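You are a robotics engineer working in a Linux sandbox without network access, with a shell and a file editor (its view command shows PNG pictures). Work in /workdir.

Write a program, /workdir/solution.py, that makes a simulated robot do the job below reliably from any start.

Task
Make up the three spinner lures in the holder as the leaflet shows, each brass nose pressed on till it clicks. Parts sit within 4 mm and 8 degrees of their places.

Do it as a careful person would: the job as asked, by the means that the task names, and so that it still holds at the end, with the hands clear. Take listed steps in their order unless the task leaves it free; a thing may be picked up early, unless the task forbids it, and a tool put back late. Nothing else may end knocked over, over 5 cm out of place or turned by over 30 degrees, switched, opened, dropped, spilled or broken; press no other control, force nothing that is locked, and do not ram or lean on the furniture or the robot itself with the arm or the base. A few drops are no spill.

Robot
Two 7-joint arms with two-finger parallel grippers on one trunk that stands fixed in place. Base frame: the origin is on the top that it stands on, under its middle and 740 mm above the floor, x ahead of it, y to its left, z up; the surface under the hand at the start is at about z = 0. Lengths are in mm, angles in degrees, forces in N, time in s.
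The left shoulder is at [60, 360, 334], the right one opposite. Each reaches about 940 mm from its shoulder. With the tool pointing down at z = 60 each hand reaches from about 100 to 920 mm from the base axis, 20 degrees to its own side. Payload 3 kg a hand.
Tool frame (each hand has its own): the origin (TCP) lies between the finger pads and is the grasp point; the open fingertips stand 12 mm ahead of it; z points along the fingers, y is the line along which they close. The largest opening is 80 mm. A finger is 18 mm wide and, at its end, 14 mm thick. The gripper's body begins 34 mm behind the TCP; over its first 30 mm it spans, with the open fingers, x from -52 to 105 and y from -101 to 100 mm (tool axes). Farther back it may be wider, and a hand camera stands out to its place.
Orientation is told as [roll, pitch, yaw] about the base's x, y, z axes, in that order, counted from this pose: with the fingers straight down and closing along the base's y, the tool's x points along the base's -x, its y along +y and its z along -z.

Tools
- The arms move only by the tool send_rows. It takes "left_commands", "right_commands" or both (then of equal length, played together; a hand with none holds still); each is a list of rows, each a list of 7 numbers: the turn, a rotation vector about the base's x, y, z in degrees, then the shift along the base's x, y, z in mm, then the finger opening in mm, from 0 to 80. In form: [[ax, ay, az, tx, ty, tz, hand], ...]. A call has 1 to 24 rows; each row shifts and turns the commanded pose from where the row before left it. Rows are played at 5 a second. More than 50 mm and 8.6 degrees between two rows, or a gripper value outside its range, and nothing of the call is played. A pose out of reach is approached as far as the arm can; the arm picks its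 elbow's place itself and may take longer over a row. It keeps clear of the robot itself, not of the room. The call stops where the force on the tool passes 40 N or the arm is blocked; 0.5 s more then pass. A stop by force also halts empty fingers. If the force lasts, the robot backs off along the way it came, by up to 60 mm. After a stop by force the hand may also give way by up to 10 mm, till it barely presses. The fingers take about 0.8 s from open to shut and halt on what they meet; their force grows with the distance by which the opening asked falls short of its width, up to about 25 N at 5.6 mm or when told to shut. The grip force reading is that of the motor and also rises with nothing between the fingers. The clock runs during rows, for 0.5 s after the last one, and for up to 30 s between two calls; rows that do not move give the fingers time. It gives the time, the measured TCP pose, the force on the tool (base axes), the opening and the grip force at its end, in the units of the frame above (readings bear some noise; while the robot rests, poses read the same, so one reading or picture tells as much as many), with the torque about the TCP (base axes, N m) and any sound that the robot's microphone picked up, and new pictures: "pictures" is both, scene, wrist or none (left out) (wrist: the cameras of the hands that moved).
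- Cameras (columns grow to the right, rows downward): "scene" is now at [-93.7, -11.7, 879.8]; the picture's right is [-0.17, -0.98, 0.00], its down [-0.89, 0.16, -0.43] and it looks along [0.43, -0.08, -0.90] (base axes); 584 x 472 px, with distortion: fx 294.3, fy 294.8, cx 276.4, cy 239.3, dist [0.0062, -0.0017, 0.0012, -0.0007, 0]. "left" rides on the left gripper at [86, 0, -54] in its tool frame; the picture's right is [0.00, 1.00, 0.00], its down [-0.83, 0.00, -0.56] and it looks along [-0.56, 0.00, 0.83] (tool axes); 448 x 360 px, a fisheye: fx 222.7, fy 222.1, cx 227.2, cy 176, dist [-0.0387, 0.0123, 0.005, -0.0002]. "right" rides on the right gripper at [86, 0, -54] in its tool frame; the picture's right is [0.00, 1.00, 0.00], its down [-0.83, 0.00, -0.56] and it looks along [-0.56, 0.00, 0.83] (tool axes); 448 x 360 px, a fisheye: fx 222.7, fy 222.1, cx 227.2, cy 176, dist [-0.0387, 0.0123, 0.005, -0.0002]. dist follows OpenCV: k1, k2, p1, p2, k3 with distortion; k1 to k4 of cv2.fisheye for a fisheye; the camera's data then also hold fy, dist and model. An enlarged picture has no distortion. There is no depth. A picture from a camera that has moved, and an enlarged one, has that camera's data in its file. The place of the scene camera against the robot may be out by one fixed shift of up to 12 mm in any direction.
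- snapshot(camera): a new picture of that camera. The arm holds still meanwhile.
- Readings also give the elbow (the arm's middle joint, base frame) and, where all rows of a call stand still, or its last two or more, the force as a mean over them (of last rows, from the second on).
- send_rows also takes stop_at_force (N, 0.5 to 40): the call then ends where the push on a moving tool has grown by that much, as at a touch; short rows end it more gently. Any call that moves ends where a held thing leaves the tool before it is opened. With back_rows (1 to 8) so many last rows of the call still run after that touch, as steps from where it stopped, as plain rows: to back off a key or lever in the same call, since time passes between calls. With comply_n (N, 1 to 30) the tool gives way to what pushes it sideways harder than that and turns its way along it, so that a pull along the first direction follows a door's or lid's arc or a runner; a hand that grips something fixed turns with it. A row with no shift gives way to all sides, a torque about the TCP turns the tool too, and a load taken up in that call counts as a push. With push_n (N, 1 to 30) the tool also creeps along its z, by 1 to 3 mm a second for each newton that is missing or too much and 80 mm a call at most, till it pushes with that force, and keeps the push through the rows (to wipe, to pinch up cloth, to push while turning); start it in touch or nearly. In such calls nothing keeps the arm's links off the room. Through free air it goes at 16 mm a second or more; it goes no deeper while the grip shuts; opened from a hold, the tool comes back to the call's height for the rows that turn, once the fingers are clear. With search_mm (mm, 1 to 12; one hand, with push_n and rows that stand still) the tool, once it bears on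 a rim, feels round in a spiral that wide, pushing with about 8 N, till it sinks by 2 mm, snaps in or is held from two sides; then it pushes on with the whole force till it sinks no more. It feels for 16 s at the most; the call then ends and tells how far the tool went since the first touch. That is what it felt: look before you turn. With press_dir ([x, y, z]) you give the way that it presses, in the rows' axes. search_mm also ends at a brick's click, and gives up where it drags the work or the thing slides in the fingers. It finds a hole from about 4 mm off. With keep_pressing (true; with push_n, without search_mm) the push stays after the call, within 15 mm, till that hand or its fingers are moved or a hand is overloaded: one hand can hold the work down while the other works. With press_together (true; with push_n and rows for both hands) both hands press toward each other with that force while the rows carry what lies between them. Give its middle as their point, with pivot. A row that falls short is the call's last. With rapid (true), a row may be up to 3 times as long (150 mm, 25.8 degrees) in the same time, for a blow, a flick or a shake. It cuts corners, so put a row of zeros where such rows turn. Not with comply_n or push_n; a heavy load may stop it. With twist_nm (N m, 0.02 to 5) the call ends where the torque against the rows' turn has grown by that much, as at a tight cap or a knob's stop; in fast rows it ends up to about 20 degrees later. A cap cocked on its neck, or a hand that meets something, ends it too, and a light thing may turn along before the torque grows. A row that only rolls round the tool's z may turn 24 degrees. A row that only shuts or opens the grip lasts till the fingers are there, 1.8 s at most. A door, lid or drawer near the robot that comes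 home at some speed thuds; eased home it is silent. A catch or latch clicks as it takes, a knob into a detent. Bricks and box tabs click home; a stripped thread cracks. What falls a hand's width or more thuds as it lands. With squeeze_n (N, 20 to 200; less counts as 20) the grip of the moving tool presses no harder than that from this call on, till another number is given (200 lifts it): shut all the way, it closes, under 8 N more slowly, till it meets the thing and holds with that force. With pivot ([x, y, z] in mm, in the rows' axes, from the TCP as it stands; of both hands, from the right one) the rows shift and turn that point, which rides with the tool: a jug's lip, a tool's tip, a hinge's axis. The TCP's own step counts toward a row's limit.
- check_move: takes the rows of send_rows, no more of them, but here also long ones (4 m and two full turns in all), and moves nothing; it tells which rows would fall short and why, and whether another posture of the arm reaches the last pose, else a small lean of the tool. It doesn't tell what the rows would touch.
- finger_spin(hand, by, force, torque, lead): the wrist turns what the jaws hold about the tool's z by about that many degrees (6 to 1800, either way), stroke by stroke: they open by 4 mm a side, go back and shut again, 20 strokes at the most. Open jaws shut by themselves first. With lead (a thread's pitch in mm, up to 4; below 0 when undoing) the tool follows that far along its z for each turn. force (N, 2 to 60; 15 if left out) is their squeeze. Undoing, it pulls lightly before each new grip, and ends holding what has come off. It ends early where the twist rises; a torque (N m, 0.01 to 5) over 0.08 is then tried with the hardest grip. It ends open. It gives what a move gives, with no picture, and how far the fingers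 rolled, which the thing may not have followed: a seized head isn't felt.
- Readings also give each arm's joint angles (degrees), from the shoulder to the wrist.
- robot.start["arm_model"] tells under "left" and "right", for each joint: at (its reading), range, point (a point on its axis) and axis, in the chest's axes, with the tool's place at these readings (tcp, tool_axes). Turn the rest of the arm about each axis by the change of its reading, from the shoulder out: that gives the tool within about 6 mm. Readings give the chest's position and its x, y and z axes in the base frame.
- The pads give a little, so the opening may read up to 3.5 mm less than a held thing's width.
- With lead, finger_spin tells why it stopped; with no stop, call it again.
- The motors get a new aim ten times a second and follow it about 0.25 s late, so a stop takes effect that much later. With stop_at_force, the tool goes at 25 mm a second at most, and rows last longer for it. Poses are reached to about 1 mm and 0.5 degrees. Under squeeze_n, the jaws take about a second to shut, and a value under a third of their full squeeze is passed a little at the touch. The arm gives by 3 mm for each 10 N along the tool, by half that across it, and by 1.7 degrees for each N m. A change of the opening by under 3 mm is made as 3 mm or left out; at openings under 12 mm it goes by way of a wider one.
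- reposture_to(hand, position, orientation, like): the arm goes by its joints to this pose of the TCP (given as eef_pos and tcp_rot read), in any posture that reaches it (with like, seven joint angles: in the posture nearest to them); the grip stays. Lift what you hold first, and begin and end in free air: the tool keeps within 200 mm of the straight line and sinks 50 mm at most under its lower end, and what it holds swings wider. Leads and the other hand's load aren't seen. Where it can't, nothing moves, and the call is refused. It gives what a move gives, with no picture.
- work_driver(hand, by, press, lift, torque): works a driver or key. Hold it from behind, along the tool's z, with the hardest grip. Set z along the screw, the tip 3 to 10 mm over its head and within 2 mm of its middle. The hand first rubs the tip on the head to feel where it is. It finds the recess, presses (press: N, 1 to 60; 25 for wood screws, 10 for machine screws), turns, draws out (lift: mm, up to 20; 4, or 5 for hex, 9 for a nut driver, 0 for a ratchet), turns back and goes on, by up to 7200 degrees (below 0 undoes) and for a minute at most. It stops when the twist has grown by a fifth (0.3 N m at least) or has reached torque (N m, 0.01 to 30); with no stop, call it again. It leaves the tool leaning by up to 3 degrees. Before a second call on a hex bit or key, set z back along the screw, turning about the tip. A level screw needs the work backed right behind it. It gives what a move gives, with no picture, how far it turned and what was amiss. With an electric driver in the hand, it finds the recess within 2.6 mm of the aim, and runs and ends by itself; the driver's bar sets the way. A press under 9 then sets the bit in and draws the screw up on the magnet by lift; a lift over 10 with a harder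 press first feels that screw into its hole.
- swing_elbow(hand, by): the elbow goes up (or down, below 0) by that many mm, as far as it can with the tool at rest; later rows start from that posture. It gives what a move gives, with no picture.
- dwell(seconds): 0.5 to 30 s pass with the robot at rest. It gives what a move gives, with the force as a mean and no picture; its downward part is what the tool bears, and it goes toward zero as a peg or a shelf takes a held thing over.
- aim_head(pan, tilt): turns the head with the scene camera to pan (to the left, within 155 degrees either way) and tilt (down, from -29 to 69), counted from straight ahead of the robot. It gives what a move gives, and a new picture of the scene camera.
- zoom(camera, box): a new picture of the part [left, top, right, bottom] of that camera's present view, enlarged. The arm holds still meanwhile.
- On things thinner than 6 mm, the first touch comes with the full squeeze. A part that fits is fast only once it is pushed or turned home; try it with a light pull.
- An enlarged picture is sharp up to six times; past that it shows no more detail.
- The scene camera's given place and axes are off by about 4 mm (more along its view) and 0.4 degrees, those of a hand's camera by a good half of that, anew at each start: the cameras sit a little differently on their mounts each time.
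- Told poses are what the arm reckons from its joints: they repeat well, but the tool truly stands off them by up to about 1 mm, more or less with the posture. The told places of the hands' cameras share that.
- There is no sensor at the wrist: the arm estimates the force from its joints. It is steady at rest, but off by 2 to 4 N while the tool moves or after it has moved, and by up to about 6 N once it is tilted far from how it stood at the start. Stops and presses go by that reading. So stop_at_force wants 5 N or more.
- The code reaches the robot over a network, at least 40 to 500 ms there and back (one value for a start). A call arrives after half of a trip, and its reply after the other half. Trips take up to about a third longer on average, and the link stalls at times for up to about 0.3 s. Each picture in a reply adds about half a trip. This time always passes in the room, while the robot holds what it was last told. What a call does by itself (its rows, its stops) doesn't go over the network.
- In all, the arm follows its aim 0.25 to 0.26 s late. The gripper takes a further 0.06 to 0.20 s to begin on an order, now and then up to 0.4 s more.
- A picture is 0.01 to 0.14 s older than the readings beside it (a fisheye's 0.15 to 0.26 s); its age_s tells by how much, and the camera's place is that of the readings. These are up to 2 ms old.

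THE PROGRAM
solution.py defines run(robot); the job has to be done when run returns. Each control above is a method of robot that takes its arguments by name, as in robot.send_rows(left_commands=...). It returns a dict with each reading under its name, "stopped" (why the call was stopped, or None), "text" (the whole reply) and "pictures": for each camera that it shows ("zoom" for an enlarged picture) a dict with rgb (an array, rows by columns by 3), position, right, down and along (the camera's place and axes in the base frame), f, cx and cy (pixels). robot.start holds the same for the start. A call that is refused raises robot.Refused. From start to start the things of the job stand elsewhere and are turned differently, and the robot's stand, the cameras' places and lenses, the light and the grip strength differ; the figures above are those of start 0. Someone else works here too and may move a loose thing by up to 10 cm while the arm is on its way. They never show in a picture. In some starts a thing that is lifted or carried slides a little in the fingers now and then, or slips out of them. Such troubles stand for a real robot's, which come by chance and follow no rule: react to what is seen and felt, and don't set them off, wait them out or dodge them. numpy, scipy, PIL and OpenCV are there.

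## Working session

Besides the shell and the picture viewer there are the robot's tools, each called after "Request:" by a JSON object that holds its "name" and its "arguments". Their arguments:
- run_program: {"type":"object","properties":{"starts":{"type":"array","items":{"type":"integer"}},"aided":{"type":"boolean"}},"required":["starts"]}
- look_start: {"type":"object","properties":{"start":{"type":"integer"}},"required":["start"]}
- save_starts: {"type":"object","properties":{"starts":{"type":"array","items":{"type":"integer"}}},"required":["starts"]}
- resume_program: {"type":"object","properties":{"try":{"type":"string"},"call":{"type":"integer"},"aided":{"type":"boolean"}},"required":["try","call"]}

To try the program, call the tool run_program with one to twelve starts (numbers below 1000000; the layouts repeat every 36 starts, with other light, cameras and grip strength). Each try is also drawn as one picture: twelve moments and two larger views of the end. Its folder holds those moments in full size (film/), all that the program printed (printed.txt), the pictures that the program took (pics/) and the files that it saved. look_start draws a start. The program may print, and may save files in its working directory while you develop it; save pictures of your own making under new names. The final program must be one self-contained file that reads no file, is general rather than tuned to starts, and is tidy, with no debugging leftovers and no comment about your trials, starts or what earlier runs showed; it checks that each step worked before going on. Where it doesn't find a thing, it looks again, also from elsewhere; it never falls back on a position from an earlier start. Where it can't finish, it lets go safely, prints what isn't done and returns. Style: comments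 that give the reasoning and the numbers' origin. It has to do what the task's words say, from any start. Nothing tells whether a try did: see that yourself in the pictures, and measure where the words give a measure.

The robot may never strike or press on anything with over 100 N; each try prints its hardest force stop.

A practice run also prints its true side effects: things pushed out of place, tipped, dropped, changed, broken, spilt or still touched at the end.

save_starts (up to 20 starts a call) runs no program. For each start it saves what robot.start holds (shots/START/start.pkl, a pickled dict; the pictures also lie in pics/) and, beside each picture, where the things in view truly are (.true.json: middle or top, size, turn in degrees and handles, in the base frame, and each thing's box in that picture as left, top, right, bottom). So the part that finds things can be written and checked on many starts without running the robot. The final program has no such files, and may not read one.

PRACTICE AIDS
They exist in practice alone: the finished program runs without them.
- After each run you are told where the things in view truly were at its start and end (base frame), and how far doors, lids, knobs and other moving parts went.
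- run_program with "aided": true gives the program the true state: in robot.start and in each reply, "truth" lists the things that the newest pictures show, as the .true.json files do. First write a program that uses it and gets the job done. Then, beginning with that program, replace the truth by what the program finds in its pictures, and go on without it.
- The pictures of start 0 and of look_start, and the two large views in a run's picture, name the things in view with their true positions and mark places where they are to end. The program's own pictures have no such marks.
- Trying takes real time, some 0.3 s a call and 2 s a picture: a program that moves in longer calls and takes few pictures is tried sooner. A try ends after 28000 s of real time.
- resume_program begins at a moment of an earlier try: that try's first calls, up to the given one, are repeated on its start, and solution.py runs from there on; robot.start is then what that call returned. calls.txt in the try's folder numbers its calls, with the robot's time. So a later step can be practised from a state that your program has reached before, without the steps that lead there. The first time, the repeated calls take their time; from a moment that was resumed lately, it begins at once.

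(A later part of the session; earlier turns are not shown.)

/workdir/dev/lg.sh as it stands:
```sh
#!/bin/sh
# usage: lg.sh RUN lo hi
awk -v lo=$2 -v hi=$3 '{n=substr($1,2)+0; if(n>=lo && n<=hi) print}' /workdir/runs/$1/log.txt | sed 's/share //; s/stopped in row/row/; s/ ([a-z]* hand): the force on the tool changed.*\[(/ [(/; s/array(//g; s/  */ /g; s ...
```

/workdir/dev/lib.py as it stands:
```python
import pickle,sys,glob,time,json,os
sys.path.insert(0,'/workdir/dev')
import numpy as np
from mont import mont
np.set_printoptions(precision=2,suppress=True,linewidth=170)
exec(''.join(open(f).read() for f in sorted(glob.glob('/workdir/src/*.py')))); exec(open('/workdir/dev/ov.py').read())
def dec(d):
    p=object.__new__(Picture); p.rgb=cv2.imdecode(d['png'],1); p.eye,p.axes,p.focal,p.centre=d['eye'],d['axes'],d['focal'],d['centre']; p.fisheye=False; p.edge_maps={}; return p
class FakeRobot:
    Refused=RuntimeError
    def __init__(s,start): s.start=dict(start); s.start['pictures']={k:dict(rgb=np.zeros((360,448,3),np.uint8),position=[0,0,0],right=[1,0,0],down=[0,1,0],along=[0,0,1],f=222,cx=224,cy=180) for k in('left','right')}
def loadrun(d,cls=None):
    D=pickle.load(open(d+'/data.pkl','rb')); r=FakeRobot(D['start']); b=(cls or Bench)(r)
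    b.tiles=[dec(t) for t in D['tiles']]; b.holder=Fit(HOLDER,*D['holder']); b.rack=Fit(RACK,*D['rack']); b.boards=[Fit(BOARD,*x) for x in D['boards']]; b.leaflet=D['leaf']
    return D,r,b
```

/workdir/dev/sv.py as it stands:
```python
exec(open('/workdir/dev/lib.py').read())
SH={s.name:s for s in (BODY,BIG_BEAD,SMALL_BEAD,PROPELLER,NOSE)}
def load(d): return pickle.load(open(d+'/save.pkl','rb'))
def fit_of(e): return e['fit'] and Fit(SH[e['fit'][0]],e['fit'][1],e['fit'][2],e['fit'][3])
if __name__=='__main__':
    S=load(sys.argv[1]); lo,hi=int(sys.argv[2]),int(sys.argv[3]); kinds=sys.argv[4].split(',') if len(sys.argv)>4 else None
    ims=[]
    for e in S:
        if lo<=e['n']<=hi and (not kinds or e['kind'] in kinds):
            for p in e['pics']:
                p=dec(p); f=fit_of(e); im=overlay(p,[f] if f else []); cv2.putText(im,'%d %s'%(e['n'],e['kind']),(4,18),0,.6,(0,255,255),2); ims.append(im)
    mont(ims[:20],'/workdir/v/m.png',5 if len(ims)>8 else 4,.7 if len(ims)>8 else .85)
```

View /workdir/v/m.png

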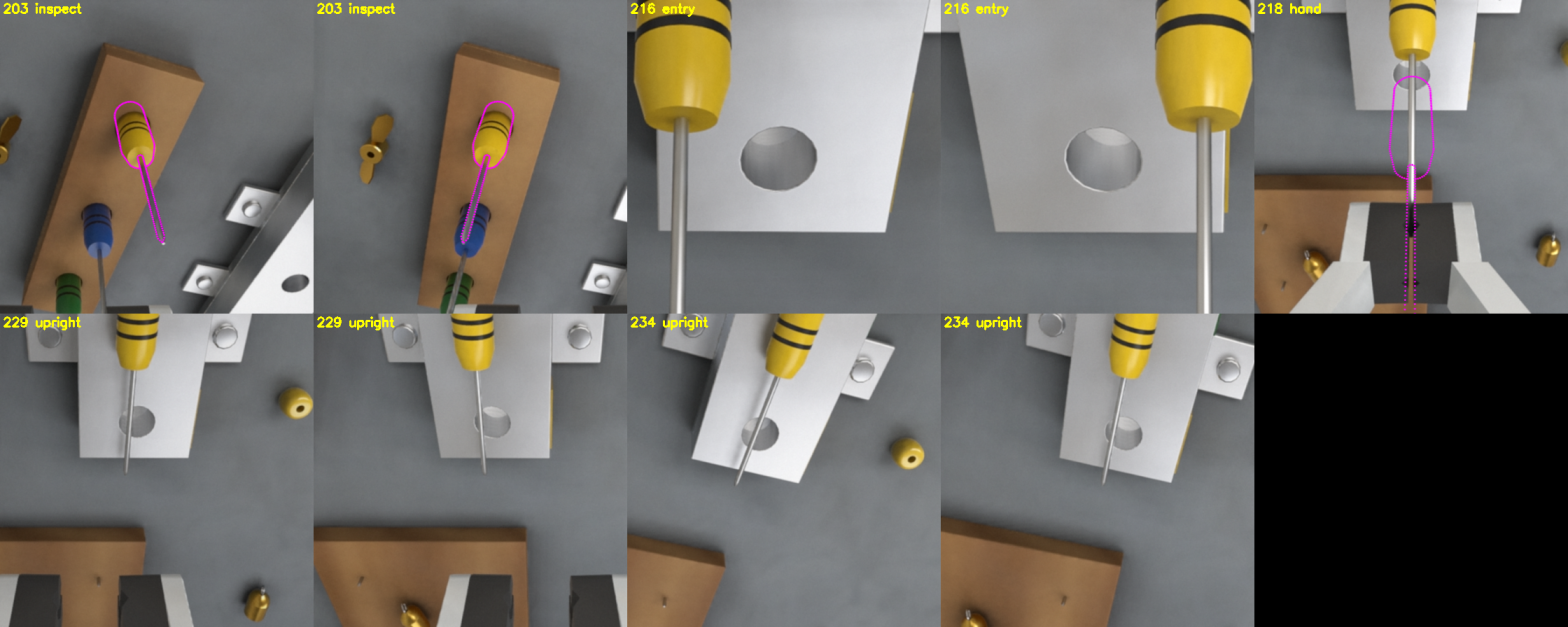

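```bash
cd /workdir; cat runs/026_start230/printed.txt | head -30; dev/lg.sh 026_start230 55 330 200 | grep -v "^\[[0-9]* [0-9]*s\] up " | head -120
```

```text
the green body is nowhere to be seen
the green body is nowhere to be seen
The yellow lure is not done: its propeller could not be fitted.
The green lure is not done: the green body is nowhere to be seen.
The blue lure is not done: its propeller could not be fitted.
[55 88s] calibrated left 6 [-0.65 1.51 4.46 -0.04 -0.16 -0.1 ] [346.52 -219.15 0 ] 2s
[55 88s] head [-3.54 -1.98 -0.25 0.09 -0.15 0 ] 1 rack [438.01 -131.61 0 ] boards [[186.9 , -32.28, 0 ]), [550.51, -352.68, 0 ])]
[55 88s] lures [(np.int64(0), [304.19, -176.63, 24 ])), (np.int64(1), [346.52, -219.15, 24 ])), (np.int64(2), [388.85, -261.67, 24 ]))]
[61 99s] inspect left nw [219 351.] green body 0.81 at [401.58 -94.17 4 ] tilt 0 yaw -0 | ('green lure body', [0.58, -0.17, 0 ]), 0) 2s
[66 105s] inspect left nw [217 403.] blue body 0.80 at [436.83 -132.26 4 ] tilt 0 yaw -0 | ('blue lure body', [0.83, -0.26, 0 ]), 0) 1s
[71 112s] inspect left nw [214 455.] yellow body 0.86 at [472.22 -170.77 4 ] tilt 0 yaw -0 | ('yellow lure body', [0.22, 0.23, 0 ]), 0) 2s
[78 123s] inspect left nw [159 20.] gold propeller 0.78 at [129.52 92.8 0 ] tilt 0 yaw 13 | ('gold propeller', [0.52, -0.2 , 0 ]), 0) 5s
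[83 134s] inspect left nw [234 70.] brass nose 0.82 at [223.89 117.15 6.35] tilt 90 yaw 131 | ('brass nose', [-0.18, 0.28, -0.65]), 90) 5s
[89 145s] inspect left nw [-52 225.] gold propeller 0.85 at [126.9 -198.22 0 ] tilt 0 yaw 6 | ('gold propeller', [-0.1 , -0.22, 0 ]), 0) 4s
[94 153s] inspect left nw [47 268.] orange big bead 0.87 at [222.93 -157.21 0 ] tilt 0 yaw -3 | ('big orange bead', [-0.07, -0.21, 0 ]), 0) 5s
[100 165s] inspect left nw [270 341.] pink big bead 0.94 at [431.49 -52.55 0 ] tilt 0 yaw 1 | ('big pink bead', [0.49, -0.55, 0 ]), 0) 5s
[107 180s] inspect left nw [56 404.] yellow small bead 0.79 at [328.15 -247.99 0 ] tilt 0 yaw 1 | ('small yellow bead', [0.15, 0.01, -0.5 ]), 180) 6s
[112 191s] inspect left nw [134 455.] brass nose 0.74 at [413.21 -235.43 6.35] tilt 90 yaw 148 | ('brass nose', [0.39, -0.09, -0.65]), 90) 6s
[117 202s] inspect left nw [126 512.] white small bead 0.99 at [449.96 -271.91 0 ] tilt 0 yaw -1 | ('small white bead', [-0.04, 0.09, -0.5 ]), 0) 6s
[123 215s] inspect left nw [5 532.] red big bead 0.86 at [380.53 -370.78 0 ] tilt 0 yaw 1 | ('big red bead', [0.53, 0.22, 0 ]), 0) 6s
[133 235s] inspect right nw [21 635.] None 2s
[138 243s] inspect right nw [20 779.] silver propeller 0.74 at [570.18 -521.22 0 ] tilt 0 yaw 67 | ('silver propeller', [0.18, -0.22, 0 ]), 0) 5s
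[148 261s] inspect left nw [39 503.] black small bead 0.69 at [386.71 -329.42 0 ] tilt 0 yaw 1 | ('small black bead', [0.71, -0.42, -0.5 ]), 0) 6s
[155 275s] inspect left nw [76 22.] None 5s
[164 292s] inspect right nw [198 544.] None 6s
[169 304s] inspect right nw [156 544.] None 6s
[174 317s] inspect right nw [110 544.] None 6s
[174 317s] head [-0.5 -2.73 14.91 0.12 -0.41 -0.4 ] 12 rack [436.75 -131.67 -0 ] boards [[187.96, -35.52, -0 ]), [549.52, -349.01, -0 ])]
[174 317s] SWEEP 0
[174 317s] SURVEY
[186 334s] travel: no clear way for the right arm [-60 -10 1 125 0 65 0.] [145 4 1 166 -4 54 -1.]
[187 345s] travel: no clear way for the left arm [31 -42 0 135 0 87 -1.] [115 51 -0 78 -41 77 -46.]
[187 345s] travel: no clear way for the left arm [31 -42 0 135 0 87 -1.] [113 35 0 109 -63 52 -48.]
[188 348s] travel: no clear way for the right arm [-60 -10 0 125 0 65 -0.] [128 4 0 167 7 54 1.]
[188 348s] travel: no clear way for the right arm [-60 -10 0 125 0 65 -0.] [152 -4 16 159 -8 69 -6.]
[189 352s] travel: no clear way for the left arm [31 -42 0 135 0 87 -1.] [118 51 -0 73 -39 83 -48.]
[196 362s] inspect right nw [30 574.] brass nose 0.84 at [428.46 -377.35 6.35] tilt 90 yaw -8 | ('brass nose', [0.57, 0.36, 0.35]), 90) 4s
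[196 362s] shift? big bead [222.93 -157.21 7 ] later 27 Grip 3s
[196 362s] shift? small bead [328.15 -247.99 5.5 ] later inf NoneType 2s
[196 362s] shift? small bead [328.15 -247.99 5.5 ] 69 Grip 2s
[196 362s] PRINT moving the yellow small bead to where there is more room
[205 387s] inspect left nw [57 407.] yellow small bead 0.75 at [328.21 -247.79 0 ] tilt 0 yaw 0 | ('small yellow bead', [0.21, 0.21, -0.5 ]), 180) 2s
[205 387s] shift? small bead [328.21 -247.79 5.5 ] 69 Grip 1s
[205 387s] pick small bead 16.8 left cost 69 room 7.1 yaw -135 tilt -0 at [323.26 -252.74 19.8 ] q [67 42 0 99 -0 39 -68.]
[214 407s] gap 11.1 held [7.65 0.01 19.6 ]
[218 416s] let go at [209.9 -49.7 32.6] F [-2.6 1 0.1] gap 11.1 tilt -0 part [211.8 -42.33 12.99] tilt 0
[225 426s] inspect left nw [120 180.] yellow small bead 0.86 at [212.33 -41.56 12 ] tilt 0 yaw 1 | ('small yellow bead', [0.33, 0.44, -0.5 ]), 180) 1s
[225 426s] shift? nose [418.77 -226.65 6.35] later 137 Grip 2s
[225 426s] shift? nose [418.77 -226.65 6.35] 172 Grip 2s
[225 426s] shift? small bead [449.96 -271.91 5.5 ] later 19 Grip 2s
[225 426s] shift? big bead [380.53 -370.78 7 ] later 20 Grip 3s
[225 426s] shift? small bead [386.71 -329.42 5.5 ] later 20 Grip 3s
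[225 426s] shift? nose [426.99 -387.64 6.35] later 36 Grip 3s
[225 426s] choose True (14.1, 'left cost 7 room 15 yaw -210 tilt 0 at [472.22 -170.77 72 ] q [52 37 -0 99 0 44 -158.]') 1s
[231 452s] inspect left nw [213 455.] yellow body 0.87 at [471.67 -170.6 4 ] tilt 0 yaw -0 | ('yellow lure body', [-0.33, 0.4 , 0 ]), 0) 2s
[231 452s] choose True (14.1, 'left cost 7 room 15 yaw -210 tilt 0 at [471.67 -170.6 72 ] q [52 37 -0 99 0 44 -158.]') 0s
[231 452s] pick body 14.1 left cost 7 room 15 yaw -210 tilt 0 at [471.67 -170.6 72 ] q [52 37 -0 99 0 44 -158.]
[239 467s] gap 1.7 held [-0.68 0.07 68 ]
[244 472s] entry [-0.25 -0.28 -0 ] left [67 28 0 117 -1 36 -157.] tilt -0
[246 473s] in hand yellow body 0.66 at [303.66 -176.25 38.84] tilt 0.3 yaw -15 | ('yellow lure body', [-0.23, -0.5 , 2.84]), 0) moved [-0.14 -0.02 -2.84] gap 1.7 fitted
[251 484s] stopped: row 7 [('left', [304.9, -178.1, 74.1], [-2.0, 1.5, 3.3])]
[251 484s] let go at [304.9 -178.1 74.1] F [-2 1.5 3.3] gap 1.7 tilt -0 part [304.26 -177.15 8.94] tilt 0
[257 490s] upright yellow body 0.76 at [304.22 -177.38 6.17] tilt 0.1 yaw -15 | ('yellow lure body', [0.17, -0.37, 0.17]), 0)
[257 490s] PRINT yellow lure: yellow body in place
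[257 490s] choose True (14.1, 'left cost 7 room 15 yaw -210 tilt 0 at [401.58 -94.17 72 ] q [53 23 -0 124 0 34 -157.]') 1s
[262 498s] inspect left nw [217 351.] yellow body 0.88 at [400.88 -94.42 4 ] tilt 0 yaw -0 | ('green lure body', [-0.12, -0.42, 0 ]), 0) 1s
[267 504s] inspect left nw [215 402.] blue body 0.91 at [436.18 -132.41 4 ] tilt 0 yaw -0 | ('blue lure body', [0.18, -0.41, 0 ]), 0) 2s
[272 510s] inspect left nw [217 350.] yellow body 0.89 at [401.17 -94.21 4 ] tilt 0 yaw 0 | ('green lure body', [0.17, -0.21, 0 ]), 0) 1s
[272 510s] SWEEP 0
[272 510s] SURVEY
[284 518s] HIDING []
[284 518s] SWEEP 6
[284 518s] SWEEP 15
[284 518s] PRINT the green body is nowhere to be seen
[291 535s] inspect left nw [215 402.] blue body 0.90 at [436.5 -133.06 4 ] tilt 0 yaw -0 | ('blue lure body', [0.5 , -1.06, 0 ]), 0) 1s
[296 541s] inspect left nw [217 350.] yellow body 0.87 at [401.25 -94.44 4 ] tilt 0 yaw -0 | ('green lure body', [0.25, -0.44, 0 ]), 0) 1s
[296 541s] SWEEP 0
[296 541s] SURVEY
[308 548s] HIDING []
[308 548s] SWEEP 6
[308 548s] SWEEP 15
[308 548s] PRINT the green body is nowhere to be seen
[308 548s] choose True (14.1, 'left cost 7 room 15 yaw -210 tilt -0 at [436.5 -133.06 72 ] q [53 30 -0 112 0 39 -157.]') 1s
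[315 568s] inspect left nw [215 403.] blue body 0.88 at [436.22 -132.49 4 ] tilt 0 yaw -0 | ('blue lure body', [0.22, -0.49, 0 ]), 0) 2s
[315 568s] choose True (14.1, 'left cost 7 room 15 yaw -210 tilt 0 at [436.22 -132.49 72 ] q [53 30 -0 112 0 39 -157.]') 1s
[315 568s] pick body 14.1 left cost 7 room 15 yaw -210 tilt 0 at [436.22 -132.49 72 ] q [53 30 -0 112 0 39 -157.]
[321 581s] gap 1.7 held [-0.05 0 68.2 ]
[326 586s] entry [-0.03 0.18 0 ] left [62 44 2 88 -2 48 -160.] tilt 0
[328 587s] in hand blue body 0.76 at [388.29 -261.21 38.65] tilt 0.2 yaw -15 | ('blue lure body', [-0.56, -0.24, 2.65]), 0) moved [-0.13 -0.03 -2.35] gap 1.7 fitted
```

```bash
cd /workdir; rm -f v/m.png; python dev/sv.py runs/026_start230 258 275 inspect; dev/lg.sh 026_start230 330 900 200 | grep -v "^\[[0-9]* [0-9]*s\] up " | grep -v "entry\|in hand\|let go\|upright\|stopped\|gap\|choose" | head -60
```

```text
[339 605s] PRINT blue lure: blue body in place
[345 613s] inspect left nw [7 531.] red big bead 0.87 at [380.25 -370.02 0 ] tilt 0 yaw 0 | ('big red bead', [0.25, 0.98, 0 ]), 0) 2s
[345 613s] pick big bead 27.6 left cost 23 room 13.4 yaw -255 tilt 12 at [380.25 -370.02 15.11] q [65 61 1 67 1 40 -190.]
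[372 662s] PRINT yellow lure: red big bead in place
[372 662s] shift? big bead [431.49 -52.55 7 ] inf NoneType 3s
[372 662s] shift? body [401.25 -94.44 24 ] 7 Grip 3s
[372 662s] PRINT moving the yellow body to where there is more room
[377 676s] inspect left nw [217 351.] green body 0.85 at [401.43 -94.28 4 ] tilt 0 yaw 0 | ('green lure body', [0.43, -0.28, 0 ]), 0) 2s
[377 676s] shift? body [401.43 -94.28 24 ] 7 Grip 1s
[377 676s] pick body 14.1 left cost 7 room 15 yaw 15 tilt -0 at [401.43 -94.28 72 ] q [53 23 0 124 -0 34 68.]
[395 716s] inspect left nw [-15 180.] green body 0.80 at [116.61 -137.99 0 ] tilt 0 yaw 0 | ('green lure body', [-0.39, 0.01, 0 ]), 0) 1s
[401 728s] inspect left nw [268 342.] pink big bead 0.96 at [431.31 -52.52 0 ] tilt 0 yaw 61 | ('big pink bead', [0.31, -0.52, 0 ]), 0) 1s
[401 728s] pick big bead 27.6 left cost 23 room 15 yaw 45 tilt -12 at [431.31 -52.52 15.11] q [63 30 -13 124 -12 28 107.]
[430 779s] PRINT blue lure: pink big bead in place
[430 779s] shift? propeller [126.9 -198.22 5 ] inf NoneType 3s
[430 779s] shift? body [116.61 -137.99 20 ] 11 Grip 3s
[430 779s] PRINT moving the green body to where there is more room
[436 792s] inspect left nw [-15 180.] green body 0.87 at [116.05 -137.69 0 ] tilt 0 yaw -0 | ('green lure body', [-0.95, 0.31, 0 ]), 0) 1s
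[436 792s] shift? body [116.05 -137.69 20 ] 11 Grip 1s
[436 792s] pick body 14.1 left cost 11 room 15 yaw -240 tilt -12 at [116.05 -137.69 68 ] q [83 19 -0 129 7 44 -163.]
[454 826s] inspect left nw [-15 180.] green body 0.79 at [116.51 -138.35 0 ] tilt 0 yaw -0 | ('green lure body', [-0.49, -0.35, 0 ]), 0) 1s
[454 826s] shift? propeller [126.9 -198.22 5 ] inf NoneType 3s
[454 826s] shift? body [116.51 -138.35 20 ] 11 Grip 2s
[454 826s] PRINT moving the green body to where there is more room
[459 838s] inspect left nw [-15 180.] green body 0.86 at [115.93 -138.39 0 ] tilt 0 yaw -0 | ('green lure body', [-1.07, -0.39, 0 ]), 0) 1s
[459 838s] shift? body [115.93 -138.39 20 ] 11 Grip 1s
[459 838s] pick body 14.1 left cost 11 room 15 yaw -240 tilt -12 at [115.93 -138.39 68 ] q [83 19 -0 129 7 44 -163.]
[477 871s] inspect left nw [-15 180.] green body 0.79 at [116.43 -138.74 0 ] tilt 0 yaw -1 | ('green lure body', [-0.57, 0.26, 0 ]), 0) 1s
[477 871s] shift? propeller [126.9 -198.22 5 ] inf NoneType 3s
[477 871s] shift? body [116.43 -138.74 20 ] 11 Grip 3s
[477 871s] PRINT moving the green body to where there is more room
[482 883s] inspect left nw [-16 180.] green body 0.86 at [116 -138.51 0 ] tilt 0 yaw 0 | ('green lure body', [-1 , 0.49, 0 ]), 0) 1s
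[482 883s] shift? body [116 -138.51 20 ] 11 Grip 1s
[482 883s] pick body 14.1 left cost 11 room 15 yaw -240 tilt -12 at [116 -138.51 68 ] q [83 19 -0 129 7 44 -163.]
[498 914s] inspect left nw [-15 180.] green body 0.80 at [116.72 -138.42 0 ] tilt 0 yaw -1 | ('green lure body', [-0.28, -0.42, 0 ]), 0) 1s
[498 914s] shift? propeller [126.9 -198.22 5 ] inf NoneType 3s
[498 914s] shift? body [116.72 -138.42 20 ] 11 Grip 2s
[498 914s] PRINT moving the green body to where there is more room
[503 926s] inspect left nw [-15 180.] green body 0.86 at [116.17 -138.27 0 ] tilt 0 yaw -0 | ('green lure body', [-0.83, -0.27, 0 ]), 0) 1s
[503 926s] shift? body [116.17 -138.27 20 ] 11 Grip 1s
[503 926s] pick body 14.1 left cost 11 room 15 yaw -240 tilt -12 at [116.17 -138.27 68 ] q [83 19 -0 129 7 44 -163.]
[521 960s] inspect left nw [-15 180.] green body 0.79 at [116.44 -138.65 0 ] tilt 0 yaw -0 | ('green lure body', [-0.56, 0.35, 0 ]), 0) 1s
[521 960s] shift? propeller [126.9 -198.22 5 ] inf NoneType 3s
[521 960s] shift? body [116.44 -138.65 20 ] 11 Grip 2s
[521 960s] PRINT moving the green body to where there is more room
[526 972s] inspect left nw [-16 180.] green body 0.86 at [116.33 -138.72 0 ] tilt 0 yaw 0 | ('green lure body', [-0.67, 0.28, 0 ]), 0) 1s
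[526 972s] shift? body [116.33 -138.72 20 ] 11 Grip 1s
[526 972s] pick body 14.1 left cost 11 room 15 yaw -240 tilt -12 at [116.33 -138.72 68 ] q [83 19 -0 129 7 44 -163.]
[544 1005s] inspect left nw [-15 180.] green body 0.79 at [116.55 -138.1 0 ] tilt 0 yaw 0 | ('green lure body', [-0.45, -0.1 , 0 ]), 0) 1s
[544 1005s] shift? propeller [126.9 -198.22 5 ] inf NoneType 4s
[544 1005s] shift? body [116.55 -138.1 20 ] 11 Grip 2s
[544 1005s] PRINT moving the green body to where there is more room
[549 1017s] inspect left nw [-15 180.] green body 0.86 at [116.23 -138 0 ] tilt 0 yaw -0 | ('green lure body', [-0.77, -0 , 0 ]), 0) 1s
[549 1017s] shift? body [116.23 -138 20 ] 11 Grip 1s
[549 1017s] pick body 14.1 left cost 11 room 15 yaw -240 tilt -12 at [116.23 -138 68 ] q [83 19 -0 129 7 44 -163.]
[567 1050s] inspect left nw [-15 180.] green body 0.80 at [116.84 -138.78 0 ] tilt 0 yaw -1 | ('green lure body', [-0.16, 0.22, 0 ]), 0) 1s
[567 1050s] shift? propeller [126.9 -198.22 5 ] inf NoneType 3s
[567 1050s] shift? body [116.84 -138.78 20 ] 11 Grip 2s
[567 1050s] PRINT moving the green body to where there is more room
[572 1062s] inspect left nw [-16 181.] green body 0.86 at [116.39 -138.55 0 ] tilt 0 yaw -0 | ('green lure body', [-0.61, 0.45, 0 ]), 0) 1s
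```

View /workdir/v/m.png

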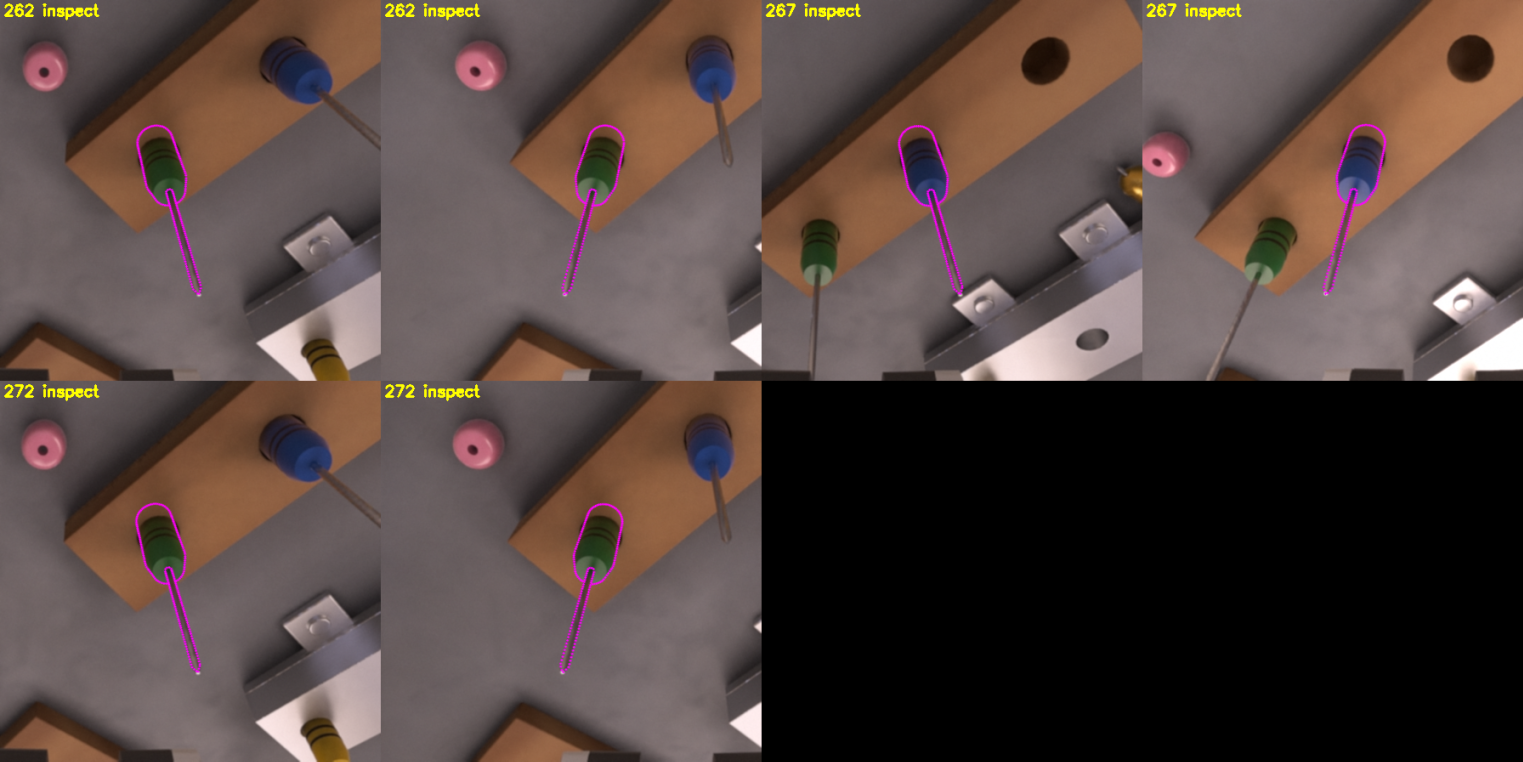

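```bash
cd /workdir; cat runs/026_start224/printed.txt | head -30; dev/lg.sh 026_start224 55 1500 200 | grep -v "^\[[0-9]* [0-9]*s\] up " | grep -i "nose\|PRINT\|lures\|head\|choose.*None\|shove\|travel" | grep -v "in place" | cut -c1-190 | head -90
```

```text
the fingers missed the nose
the fingers missed the nose
no room to take the brass nose
no room to take the brass nose
no room to take the brass nose
no room to take the brass nose
The yellow lure is done.
The green lure is not done: no room to take the brass nose.
The blue lure is not done: no room to take the brass nose.
[79 113s] inspect right nw [74 254.] brass nose 0.85 at [233.72 137.97 6.35] tilt 90 yaw 179 | ('brass nose', [0.49, 0.55, -0.65]), 90) 5s
[91 136s] inspect right nw [131 398.] brass nose 0.85 at [384.74 190.72 6.35] tilt 90 yaw -79 | ('brass nose', [0.55, 0.22, -0.65]), 90) 5s
[107 167s] inspect left nw [266 445.] brass nose 0.81 at [497.38 119.45 6.33] tilt 90 yaw -26 | ('brass nose', [0.25, -0.48, -0.67]), 90) 6s
[149 255s] head [1.34 -2.84 8.53 -0.14 -0.23 -0.46] 13 rack [430.36 129.38 0 ] boards [[204.23, 7.21, -0 ]), [549.15, 366.71, -0 ])]
[149 255s] shift? nose [233.54 127.57 6.35] later 86 Grip 3s
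[149 255s] shift? nose [233.54 127.57 6.35] 86 Grip 3s
[149 255s] shift? nose [374.52 188.78 6.35] later 251 Grip 2s
[149 255s] shift? nose [374.52 188.78 6.35] 239 Grip 2s
[149 255s] PRINT moving the gold propeller to where there is more room
[176 328s] PRINT moving the silver propeller to where there is more room
[612 1058s] shift? nose [501.93 128.8 6.33] 117 Grip 3s
[617 1068s] inspect left nw [264 446.] brass nose 0.83 at [497.2 119.15 6.35] tilt 90 yaw -27 | ('brass nose', [0.26, -0.87, -0.65]), 90) 2s
[617 1068s] shift? nose [501.89 128.43 6.35] 133 Grip 1s
[617 1068s] pick nose 38.849999999999994 left cost 33 room 7.7 yaw -27 tilt -0 at [503.26 131.13 13.5 ] q [28 23 -1 136 1 20 -0.]
[630 1098s] shift? nose [572.85 381.67 18.35] 34 Grip 2s
[636 1108s] inspect left nw [135 675.] brass nose 0.65 at [565.93 371.65 18.34] tilt 90 yaw 136 | ('brass nose', [-0.66, -0.77, 0.34]), 90) 2s
[636 1108s] shift? nose [573.22 379.07 18.34] 34 Grip 1s
[636 1108s] pick nose 24.7 left cost 17 room 15 yaw -134 tilt -30 at [573.99 379.86 28.39] q [-8 31 -0 115 21 60 -157.]
[662 1161s] inspect right nw [121 180.] brass nose 0.81 at [215 41.58 12 ] tilt 0 yaw 21 | ('brass nose', [0 , 0.58, -0.57]), 0) 3s
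[662 1161s] pick nose 24.7 right cost 11 room 14.7 yaw -120 tilt -12 at [215 41.58 27.11] q [69 16 0 142 3 34 -174.]
[679 1193s] in hand brass nose 0.79 at [389.6 261.39 107.81] tilt 0.5 yaw -135 | ('brass nose', [0.64, 0.5 , 0.24]), 0) moved [0.03 0.13 -0.02] gap 12.6 fitted
[699 1222s] upright brass nose 0.80 at [389.19 261.28 82.39] tilt 1.1 yaw -136 | ('brass nose', [0.23, 0.52, -0.18]), 0)
[699 1222s] shift? nose [374.52 188.78 6.35] 244 Grip 2s
[709 1241s] inspect left nw [131 398.] brass nose 0.86 at [384.3 190.75 6.35] tilt 90 yaw -79 | ('brass nose', [0.15, 0.09, -0.65]), 90) 3s
[709 1241s] shift? nose [374.11 188.69 6.35] 244 Grip 1s
[709 1241s] pick nose 32.89220339463411 left cost 144 room 6.7 yaw -49 tilt 36 at [378.74 183.44 20.3 ] q [33 20 -0 137 -11 58 -7.]
[717 1257s] PRINT the fingers missed the nose
[718 1260s] shift? nose [374.11 188.69 6.35] 245 Grip 3s
[728 1278s] inspect right nw [131 398.] brass nose 0.84 at [383.3 194.22 6.35] tilt 90 yaw 102 | ('brass nose', [0.16, 0.48, 0.35]), 90) 2s
[728 1278s] shift? nose [373.12 192.09 6.35] 258 Grip 1s
[728 1278s] pick nose 32.89222453389517 right cost 158 room 3.6 yaw -48 tilt 36 at [377.79 186.87 20.3 ] q [54 38 -0 108 59 42 54.]
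[736 1293s] PRINT the fingers missed the nose
[737 1295s] shift? nose [373.12 192.09 6.35] 277 Grip 2s
[747 1315s] inspect left nw [128 400.] brass nose 0.81 at [380.73 201.47 6.35] tilt 90 yaw -60 | ('brass nose', [0.12, -0.27, 0.35]), 90) 3s
[747 1315s] shift? nose [371.73 196.25 6.35] inf NoneType 1s
[747 1315s] choose True None 1s
[747 1315s] shift? nose [371.73 196.25 6.35] inf NoneType 2s
[747 1315s] choose True None 2s
[747 1315s] PRINT no room to take the brass nose
[748 1323s] shift? nose [371.73 196.25 6.35] inf NoneType 2s
[748 1323s] choose True None 2s
[748 1323s] PRINT no room to take the brass nose
[749 1326s] shift? nose [371.73 196.25 6.35] inf NoneType 2s
[749 1326s] choose True None 2s
[749 1326s] PRINT no room to take the brass nose
[750 1330s] shift? nose [371.73 196.25 6.35] inf NoneType 2s
[750 1330s] choose True None 2s
[750 1330s] PRINT no room to take the brass nose
[753 1340s] PRINT The yellow lure is done.
[753 1340s] PRINT The green lure is not done: no room to take the brass nose.
[753 1340s] PRINT The blue lure is not done: no room to take the brass nose.
```

```bash
cd /workdir; rm -f v/m.png; python dev/sv.py runs/026_start224 700 750 inspect; dev/lg.sh 026_start224 699 750 220; cat runs/026_start271/printed.txt;  dev/lg.sh 026_start271 140 330 220 | grep -v "^\[[0-9]* [0-9]*s\] up " | head -80
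```

```text
[699 1222s] upright brass nose 0.80 at [389.19 261.28 82.39] tilt 1.1 yaw -136 | ('brass nose', [0.23, 0.52, -0.18]), 0)
[699 1222s] PRINT yellow lure: brass nose in place
[699 1222s] shift? nose [374.52 188.78 6.35] 244 Grip 2s
[699 1222s] choose False (np.float64(32.892012677714334), 'left cost 144 room 6.6 yaw -49 tilt 36 at [379.09 183.48 20.3 ] q [33 20 -0 137 -11 58 -7.]') 2s
[709 1241s] inspect left nw [131 398.] brass nose 0.86 at [384.3 190.75 6.35] tilt 90 yaw -79 | ('brass nose', [0.15, 0.09, -0.65]), 90) 3s
[709 1241s] shift? nose [374.11 188.69 6.35] 244 Grip 1s
[709 1241s] choose False (np.float64(32.89220339463411), 'left cost 144 room 6.7 yaw -49 tilt 36 at [378.74 183.44 20.3 ] q [33 20 -0 137 -11 58 -7.]') 1s
[709 1241s] pick nose 32.89220339463411 left cost 144 room 6.7 yaw -49 tilt 36 at [378.74 183.44 20.3 ] q [33 20 -0 137 -11 58 -7.]
[717 1257s] PRINT the fingers missed the nose
[718 1260s] shift? nose [374.11 188.69 6.35] 245 Grip 3s
[718 1260s] choose False (np.float64(32.89220339463411), 'right cost 145 room 6.7 yaw -49 tilt 36 at [378.74 183.44 20.3 ] q [54 38 -0 109 59 42 54.]') 3s
[728 1278s] inspect right nw [131 398.] brass nose 0.84 at [383.3 194.22 6.35] tilt 90 yaw 102 | ('brass nose', [0.16, 0.48, 0.35]), 90) 2s
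[728 1278s] shift? nose [373.12 192.09 6.35] 258 Grip 1s
[728 1278s] choose False (np.float64(32.89222453389517), 'right cost 158 room 3.6 yaw -48 tilt 36 at [377.79 186.87 20.3 ] q [54 38 -0 108 59 42 54.]') 1s
[728 1278s] pick nose 32.89222453389517 right cost 158 room 3.6 yaw -48 tilt 36 at [377.79 186.87 20.3 ] q [54 38 -0 108 59 42 54.]
[736 1293s] PRINT the fingers missed the nose
[737 1295s] shift? nose [373.12 192.09 6.35] 277 Grip 2s
[737 1295s] choose False (np.float64(32.89222453389517), 'left cost 177 room 2.1 yaw -228 tilt -24 at [377.79 186.87 19.92] q [31 14 0 146 -10 43 -188.]') 2s
[747 1315s] inspect left nw [128 400.] brass nose 0.81 at [380.73 201.47 6.35] tilt 90 yaw -60 | ('brass nose', [0.12, -0.27, 0.35]), 90) 3s
[747 1315s] shift? nose [371.73 196.25 6.35] inf NoneType 1s
[747 1315s] choose True None 1s
[747 1315s] shift? nose [371.73 196.25 6.35] inf NoneType 2s
[747 1315s] choose True None 2s
[747 1315s] PRINT no room to take the brass nose
[748 1323s] shift? nose [371.73 196.25 6.35] inf NoneType 2s
[748 1323s] choose True None 2s
[748 1323s] PRINT no room to take the brass nose
[749 1326s] shift? nose [371.73 196.25 6.35] inf NoneType 2s
[749 1326s] choose True None 2s
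[749 1326s] PRINT no room to take the brass nose
[750 1330s] shift? nose [371.73 196.25 6.35] inf NoneType 2s
[750 1330s] choose True None 2s
[750 1330s] PRINT no room to take the brass nose
sweeping the yellow small bead out into the open
the small bead is no longer where it was
sweeping the yellow small bead out into the open
the small bead is no longer where it was
the yellow small bead is out of the hands' reach
no room to take the yellow small bead
no room to take the yellow small bead
The yellow lure is done.
The green lure is done.
The blue lure is not done: no room to take the yellow small bead.
[146 257s] inspect right nw [242 642.] silver propeller 0.80 at [622.17 -284.26 0 ] tilt 0 yaw 168 | ('silver propeller', [0.17, -0.26, 0 ]), 0) 5s
[151 268s] inspect right nw [11 537.] None 6s
[156 280s] inspect right nw [105 518.] None 7s
[163 295s] inspect right nw [60 527.] None 6s
[173 318s] inspect left nw [90 520.] None 6s
[173 318s] head [2.86 -7.65 7.72 -0.09 0.15 0.13] 11 rack [468.34 -151.55 -0 ] boards [[201.88, -40.43, -0 ]), [485.23, -391.27, -0 ])]
[173 318s] SWEEP 0
[173 318s] SURVEY
[192 352s] inspect right nw [156 779.] pink big bead 0.93 at [663.38 -440.76 0 ] tilt 0 yaw 0 | ('big pink bead', [-0.62, 0.24, 0 ]), 0) 4s
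[198 362s] inspect right nw [-240 767.] None 3s
[200 369s] travel: no clear way for the left arm [31 -42 0 135 0 87 -0.] [121 4 -1 168 -139 23 -192.]
[201 371s] travel: no clear way for the right arm [-61 -10 1 125 0 65 -0.] [112 49 -0 79 -6 96 -7.]
[202 374s] travel: no clear way for the left arm [31 -42 0 135 0 87 -0.] [130 4 -0 140 -11 65 -13.]
[203 375s] travel: no clear way for the right arm [-61 -10 1 125 0 65 0.] [116 8 -0 133 -18 47 -51.]
[203 375s] travel: no clear way for the right arm [-61 -10 1 125 0 65 0.] [119 27 -0 106 -16 74 -23.]
[204 380s] travel: no clear way for the left arm [31 -42 0 135 0 87 -0.] [130 -17 0 162 -16 46 -38.]
[204 380s] HIDING ['small bead']
[204 380s] SWEEP 6
[213 395s] inspect left nw [38 47.] yellow small bead 0.84 at [59.18 -7.55 0 ] tilt 0 yaw 1 | ('small yellow bead', [0.18, 0.45, -0.5 ]), 0) 4s
[213 395s] shift? big bead [223.18 -195.22 7 ] later 7 Grip 3s
[213 395s] shift? propeller [368.9 -75.83 5 ] later 7 Grip 3s
[213 395s] shift? big bead [270.77 -259.52 7 ] later 30 Grip 4s
[213 395s] shift? nose [317.37 -254.94 6.33] later 263 Grip 2s
[213 395s] shift? nose [317.37 -254.94 6.33] 196 Grip 3s
[213 395s] PRINT moving the brass nose to where there is more room
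[219 424s] inspect left nw [44 405.] brass nose 0.78 at [307.14 -254.07 6.34] tilt 90 yaw -96 | ('brass nose', [-0.51, 0.55, -0.66]), 88) 3s
[219 424s] shift? nose [317.48 -255.14 6.34] 195 Grip 2s
[219 424s] pick nose 16.7 left cost 95 room 2.7 yaw -6 tilt -0 at [311.61 -254.53 19.8 ] q [68 42 0 100 -0 39 62.]
[227 442s] gap 11.3 held [4.63 -0.02 13.65]
[232 453s] let go at [306.1 26.5 20.5] F [-0.4 -0.2 0.1] gap 11.3 tilt 0 part [304.88 22.01 6.86] tilt 90
[240 464s] inspect left nw [240 195.] brass nose 0.80 at [304.86 22.19 6.35] tilt 90 yaw -15 | ('brass nose', [0.31, 0.16, 0.35]), 89) 2s
[240 464s] shift? nose [456.01 -229.94 6.35] later 111 Grip 4s
[240 464s] shift? nose [456.01 -229.94 6.35] 190 Grip 5s
[240 464s] shift? small bead [59.18 -7.55 5.5 ] inf NoneType 2s
[240 464s] PRINT sweeping the yellow small bead out into the open
[246 497s] inspect left nw [225 386.] green body 0.83 at [432.17 -113.19 4 ] tilt 0 yaw -0 | ('green lure body', [0.17, -0.19, 0 ]), 0) 2s
[246 497s] pick body 14.1 left cost 16 room 14.8 yaw -105 tilt -24 at [432.17 -113.19 72 ] q [51 25 -0 122 49 26 -97.]
[254 513s] gap 1.6 held [26.66 0 62.24]
[254 513s] shove yellow small bead 0.84 at [59.18 -7.55 0 ] tilt 0 yaw 1 | ('big orange bead', [-163.82, 186.45, -1.5 ]), 0) by [-0 -90 0.] stroke [-0 -140 0.] paddle left cost 10 room 15 yaw -0 tilt 45 at [117.15 55.73 
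[265 540s] shoved to [59.18 -97.55 5.5 ]
[272 551s] entry [-0.09 -0.06 -0 ] left [62 48 4 77 -1 79 -174.] tilt -24
[274 553s] in hand green body 0.77 at [346.5 -219.35 36.24] tilt 0.2 yaw -135 | ('green lure body', [0.32, -0.34, 0.24]), 0) moved [-0.07 0.11 -0.12] gap 1.6 fitted
[279 564s] let go at [347.7 -219.7 73.9] F [0.9 -0.3 -1.3] gap 1.6 tilt -24 part [347.3 -218.95 6.34] tilt 0
[285 570s] upright green body 0.83 at [347.43 -219.16 6.04] tilt 0.1 yaw -135 | ('green lure body', [0.34, -0.19, 0.04]), 0)
[293 581s] inspect left nw [-27 111.] None 1s
[293 581s] PRINT the small bead is no longer where it was
[294 583s] SWEEP 1
[302 596s] inspect left nw [-4 72.] yellow small bead 0.95 at [48.04 -54.14 0 ] tilt 0 yaw -0 | ('small yellow bead', [0.04, -0.14, -0.5 ]), 0) 4s
[302 596s] shift? small bead [48.04 -54.14 5.5 ] inf NoneType 2s
[302 596s] PRINT sweeping the yellow small bead out into the open
[308 619s] inspect left nw [224 438.] blue body 0.89 at [468.14 -151.09 4 ] tilt 0 yaw 0 | ('blue lure body', [0.14, -0.09, 0 ]), 0) 2s
[308 619s] pick body 14.1 left cost 17 room 15 yaw -90 tilt -24 at [468.14 -151.09 72 ] q [52 31 -1 114 45 21 -78.]
[316 635s] gap 1.6 held [27.22 -0 62.97]
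[316 635s] shove yellow small bead 0.95 at [48.04 -54.14 0 ] tilt 0 yaw -0 | ('big orange bead', [-174.96, 139.86, -1.5 ]), 0) by [45 77.94 0 ] stroke [47.5 82.27 0 ] paddle left cost 8 room 15 yaw -30 tilt 45 at [86.33 
[325 656s] shoved to [93.04 23.8 5.5 ]
```

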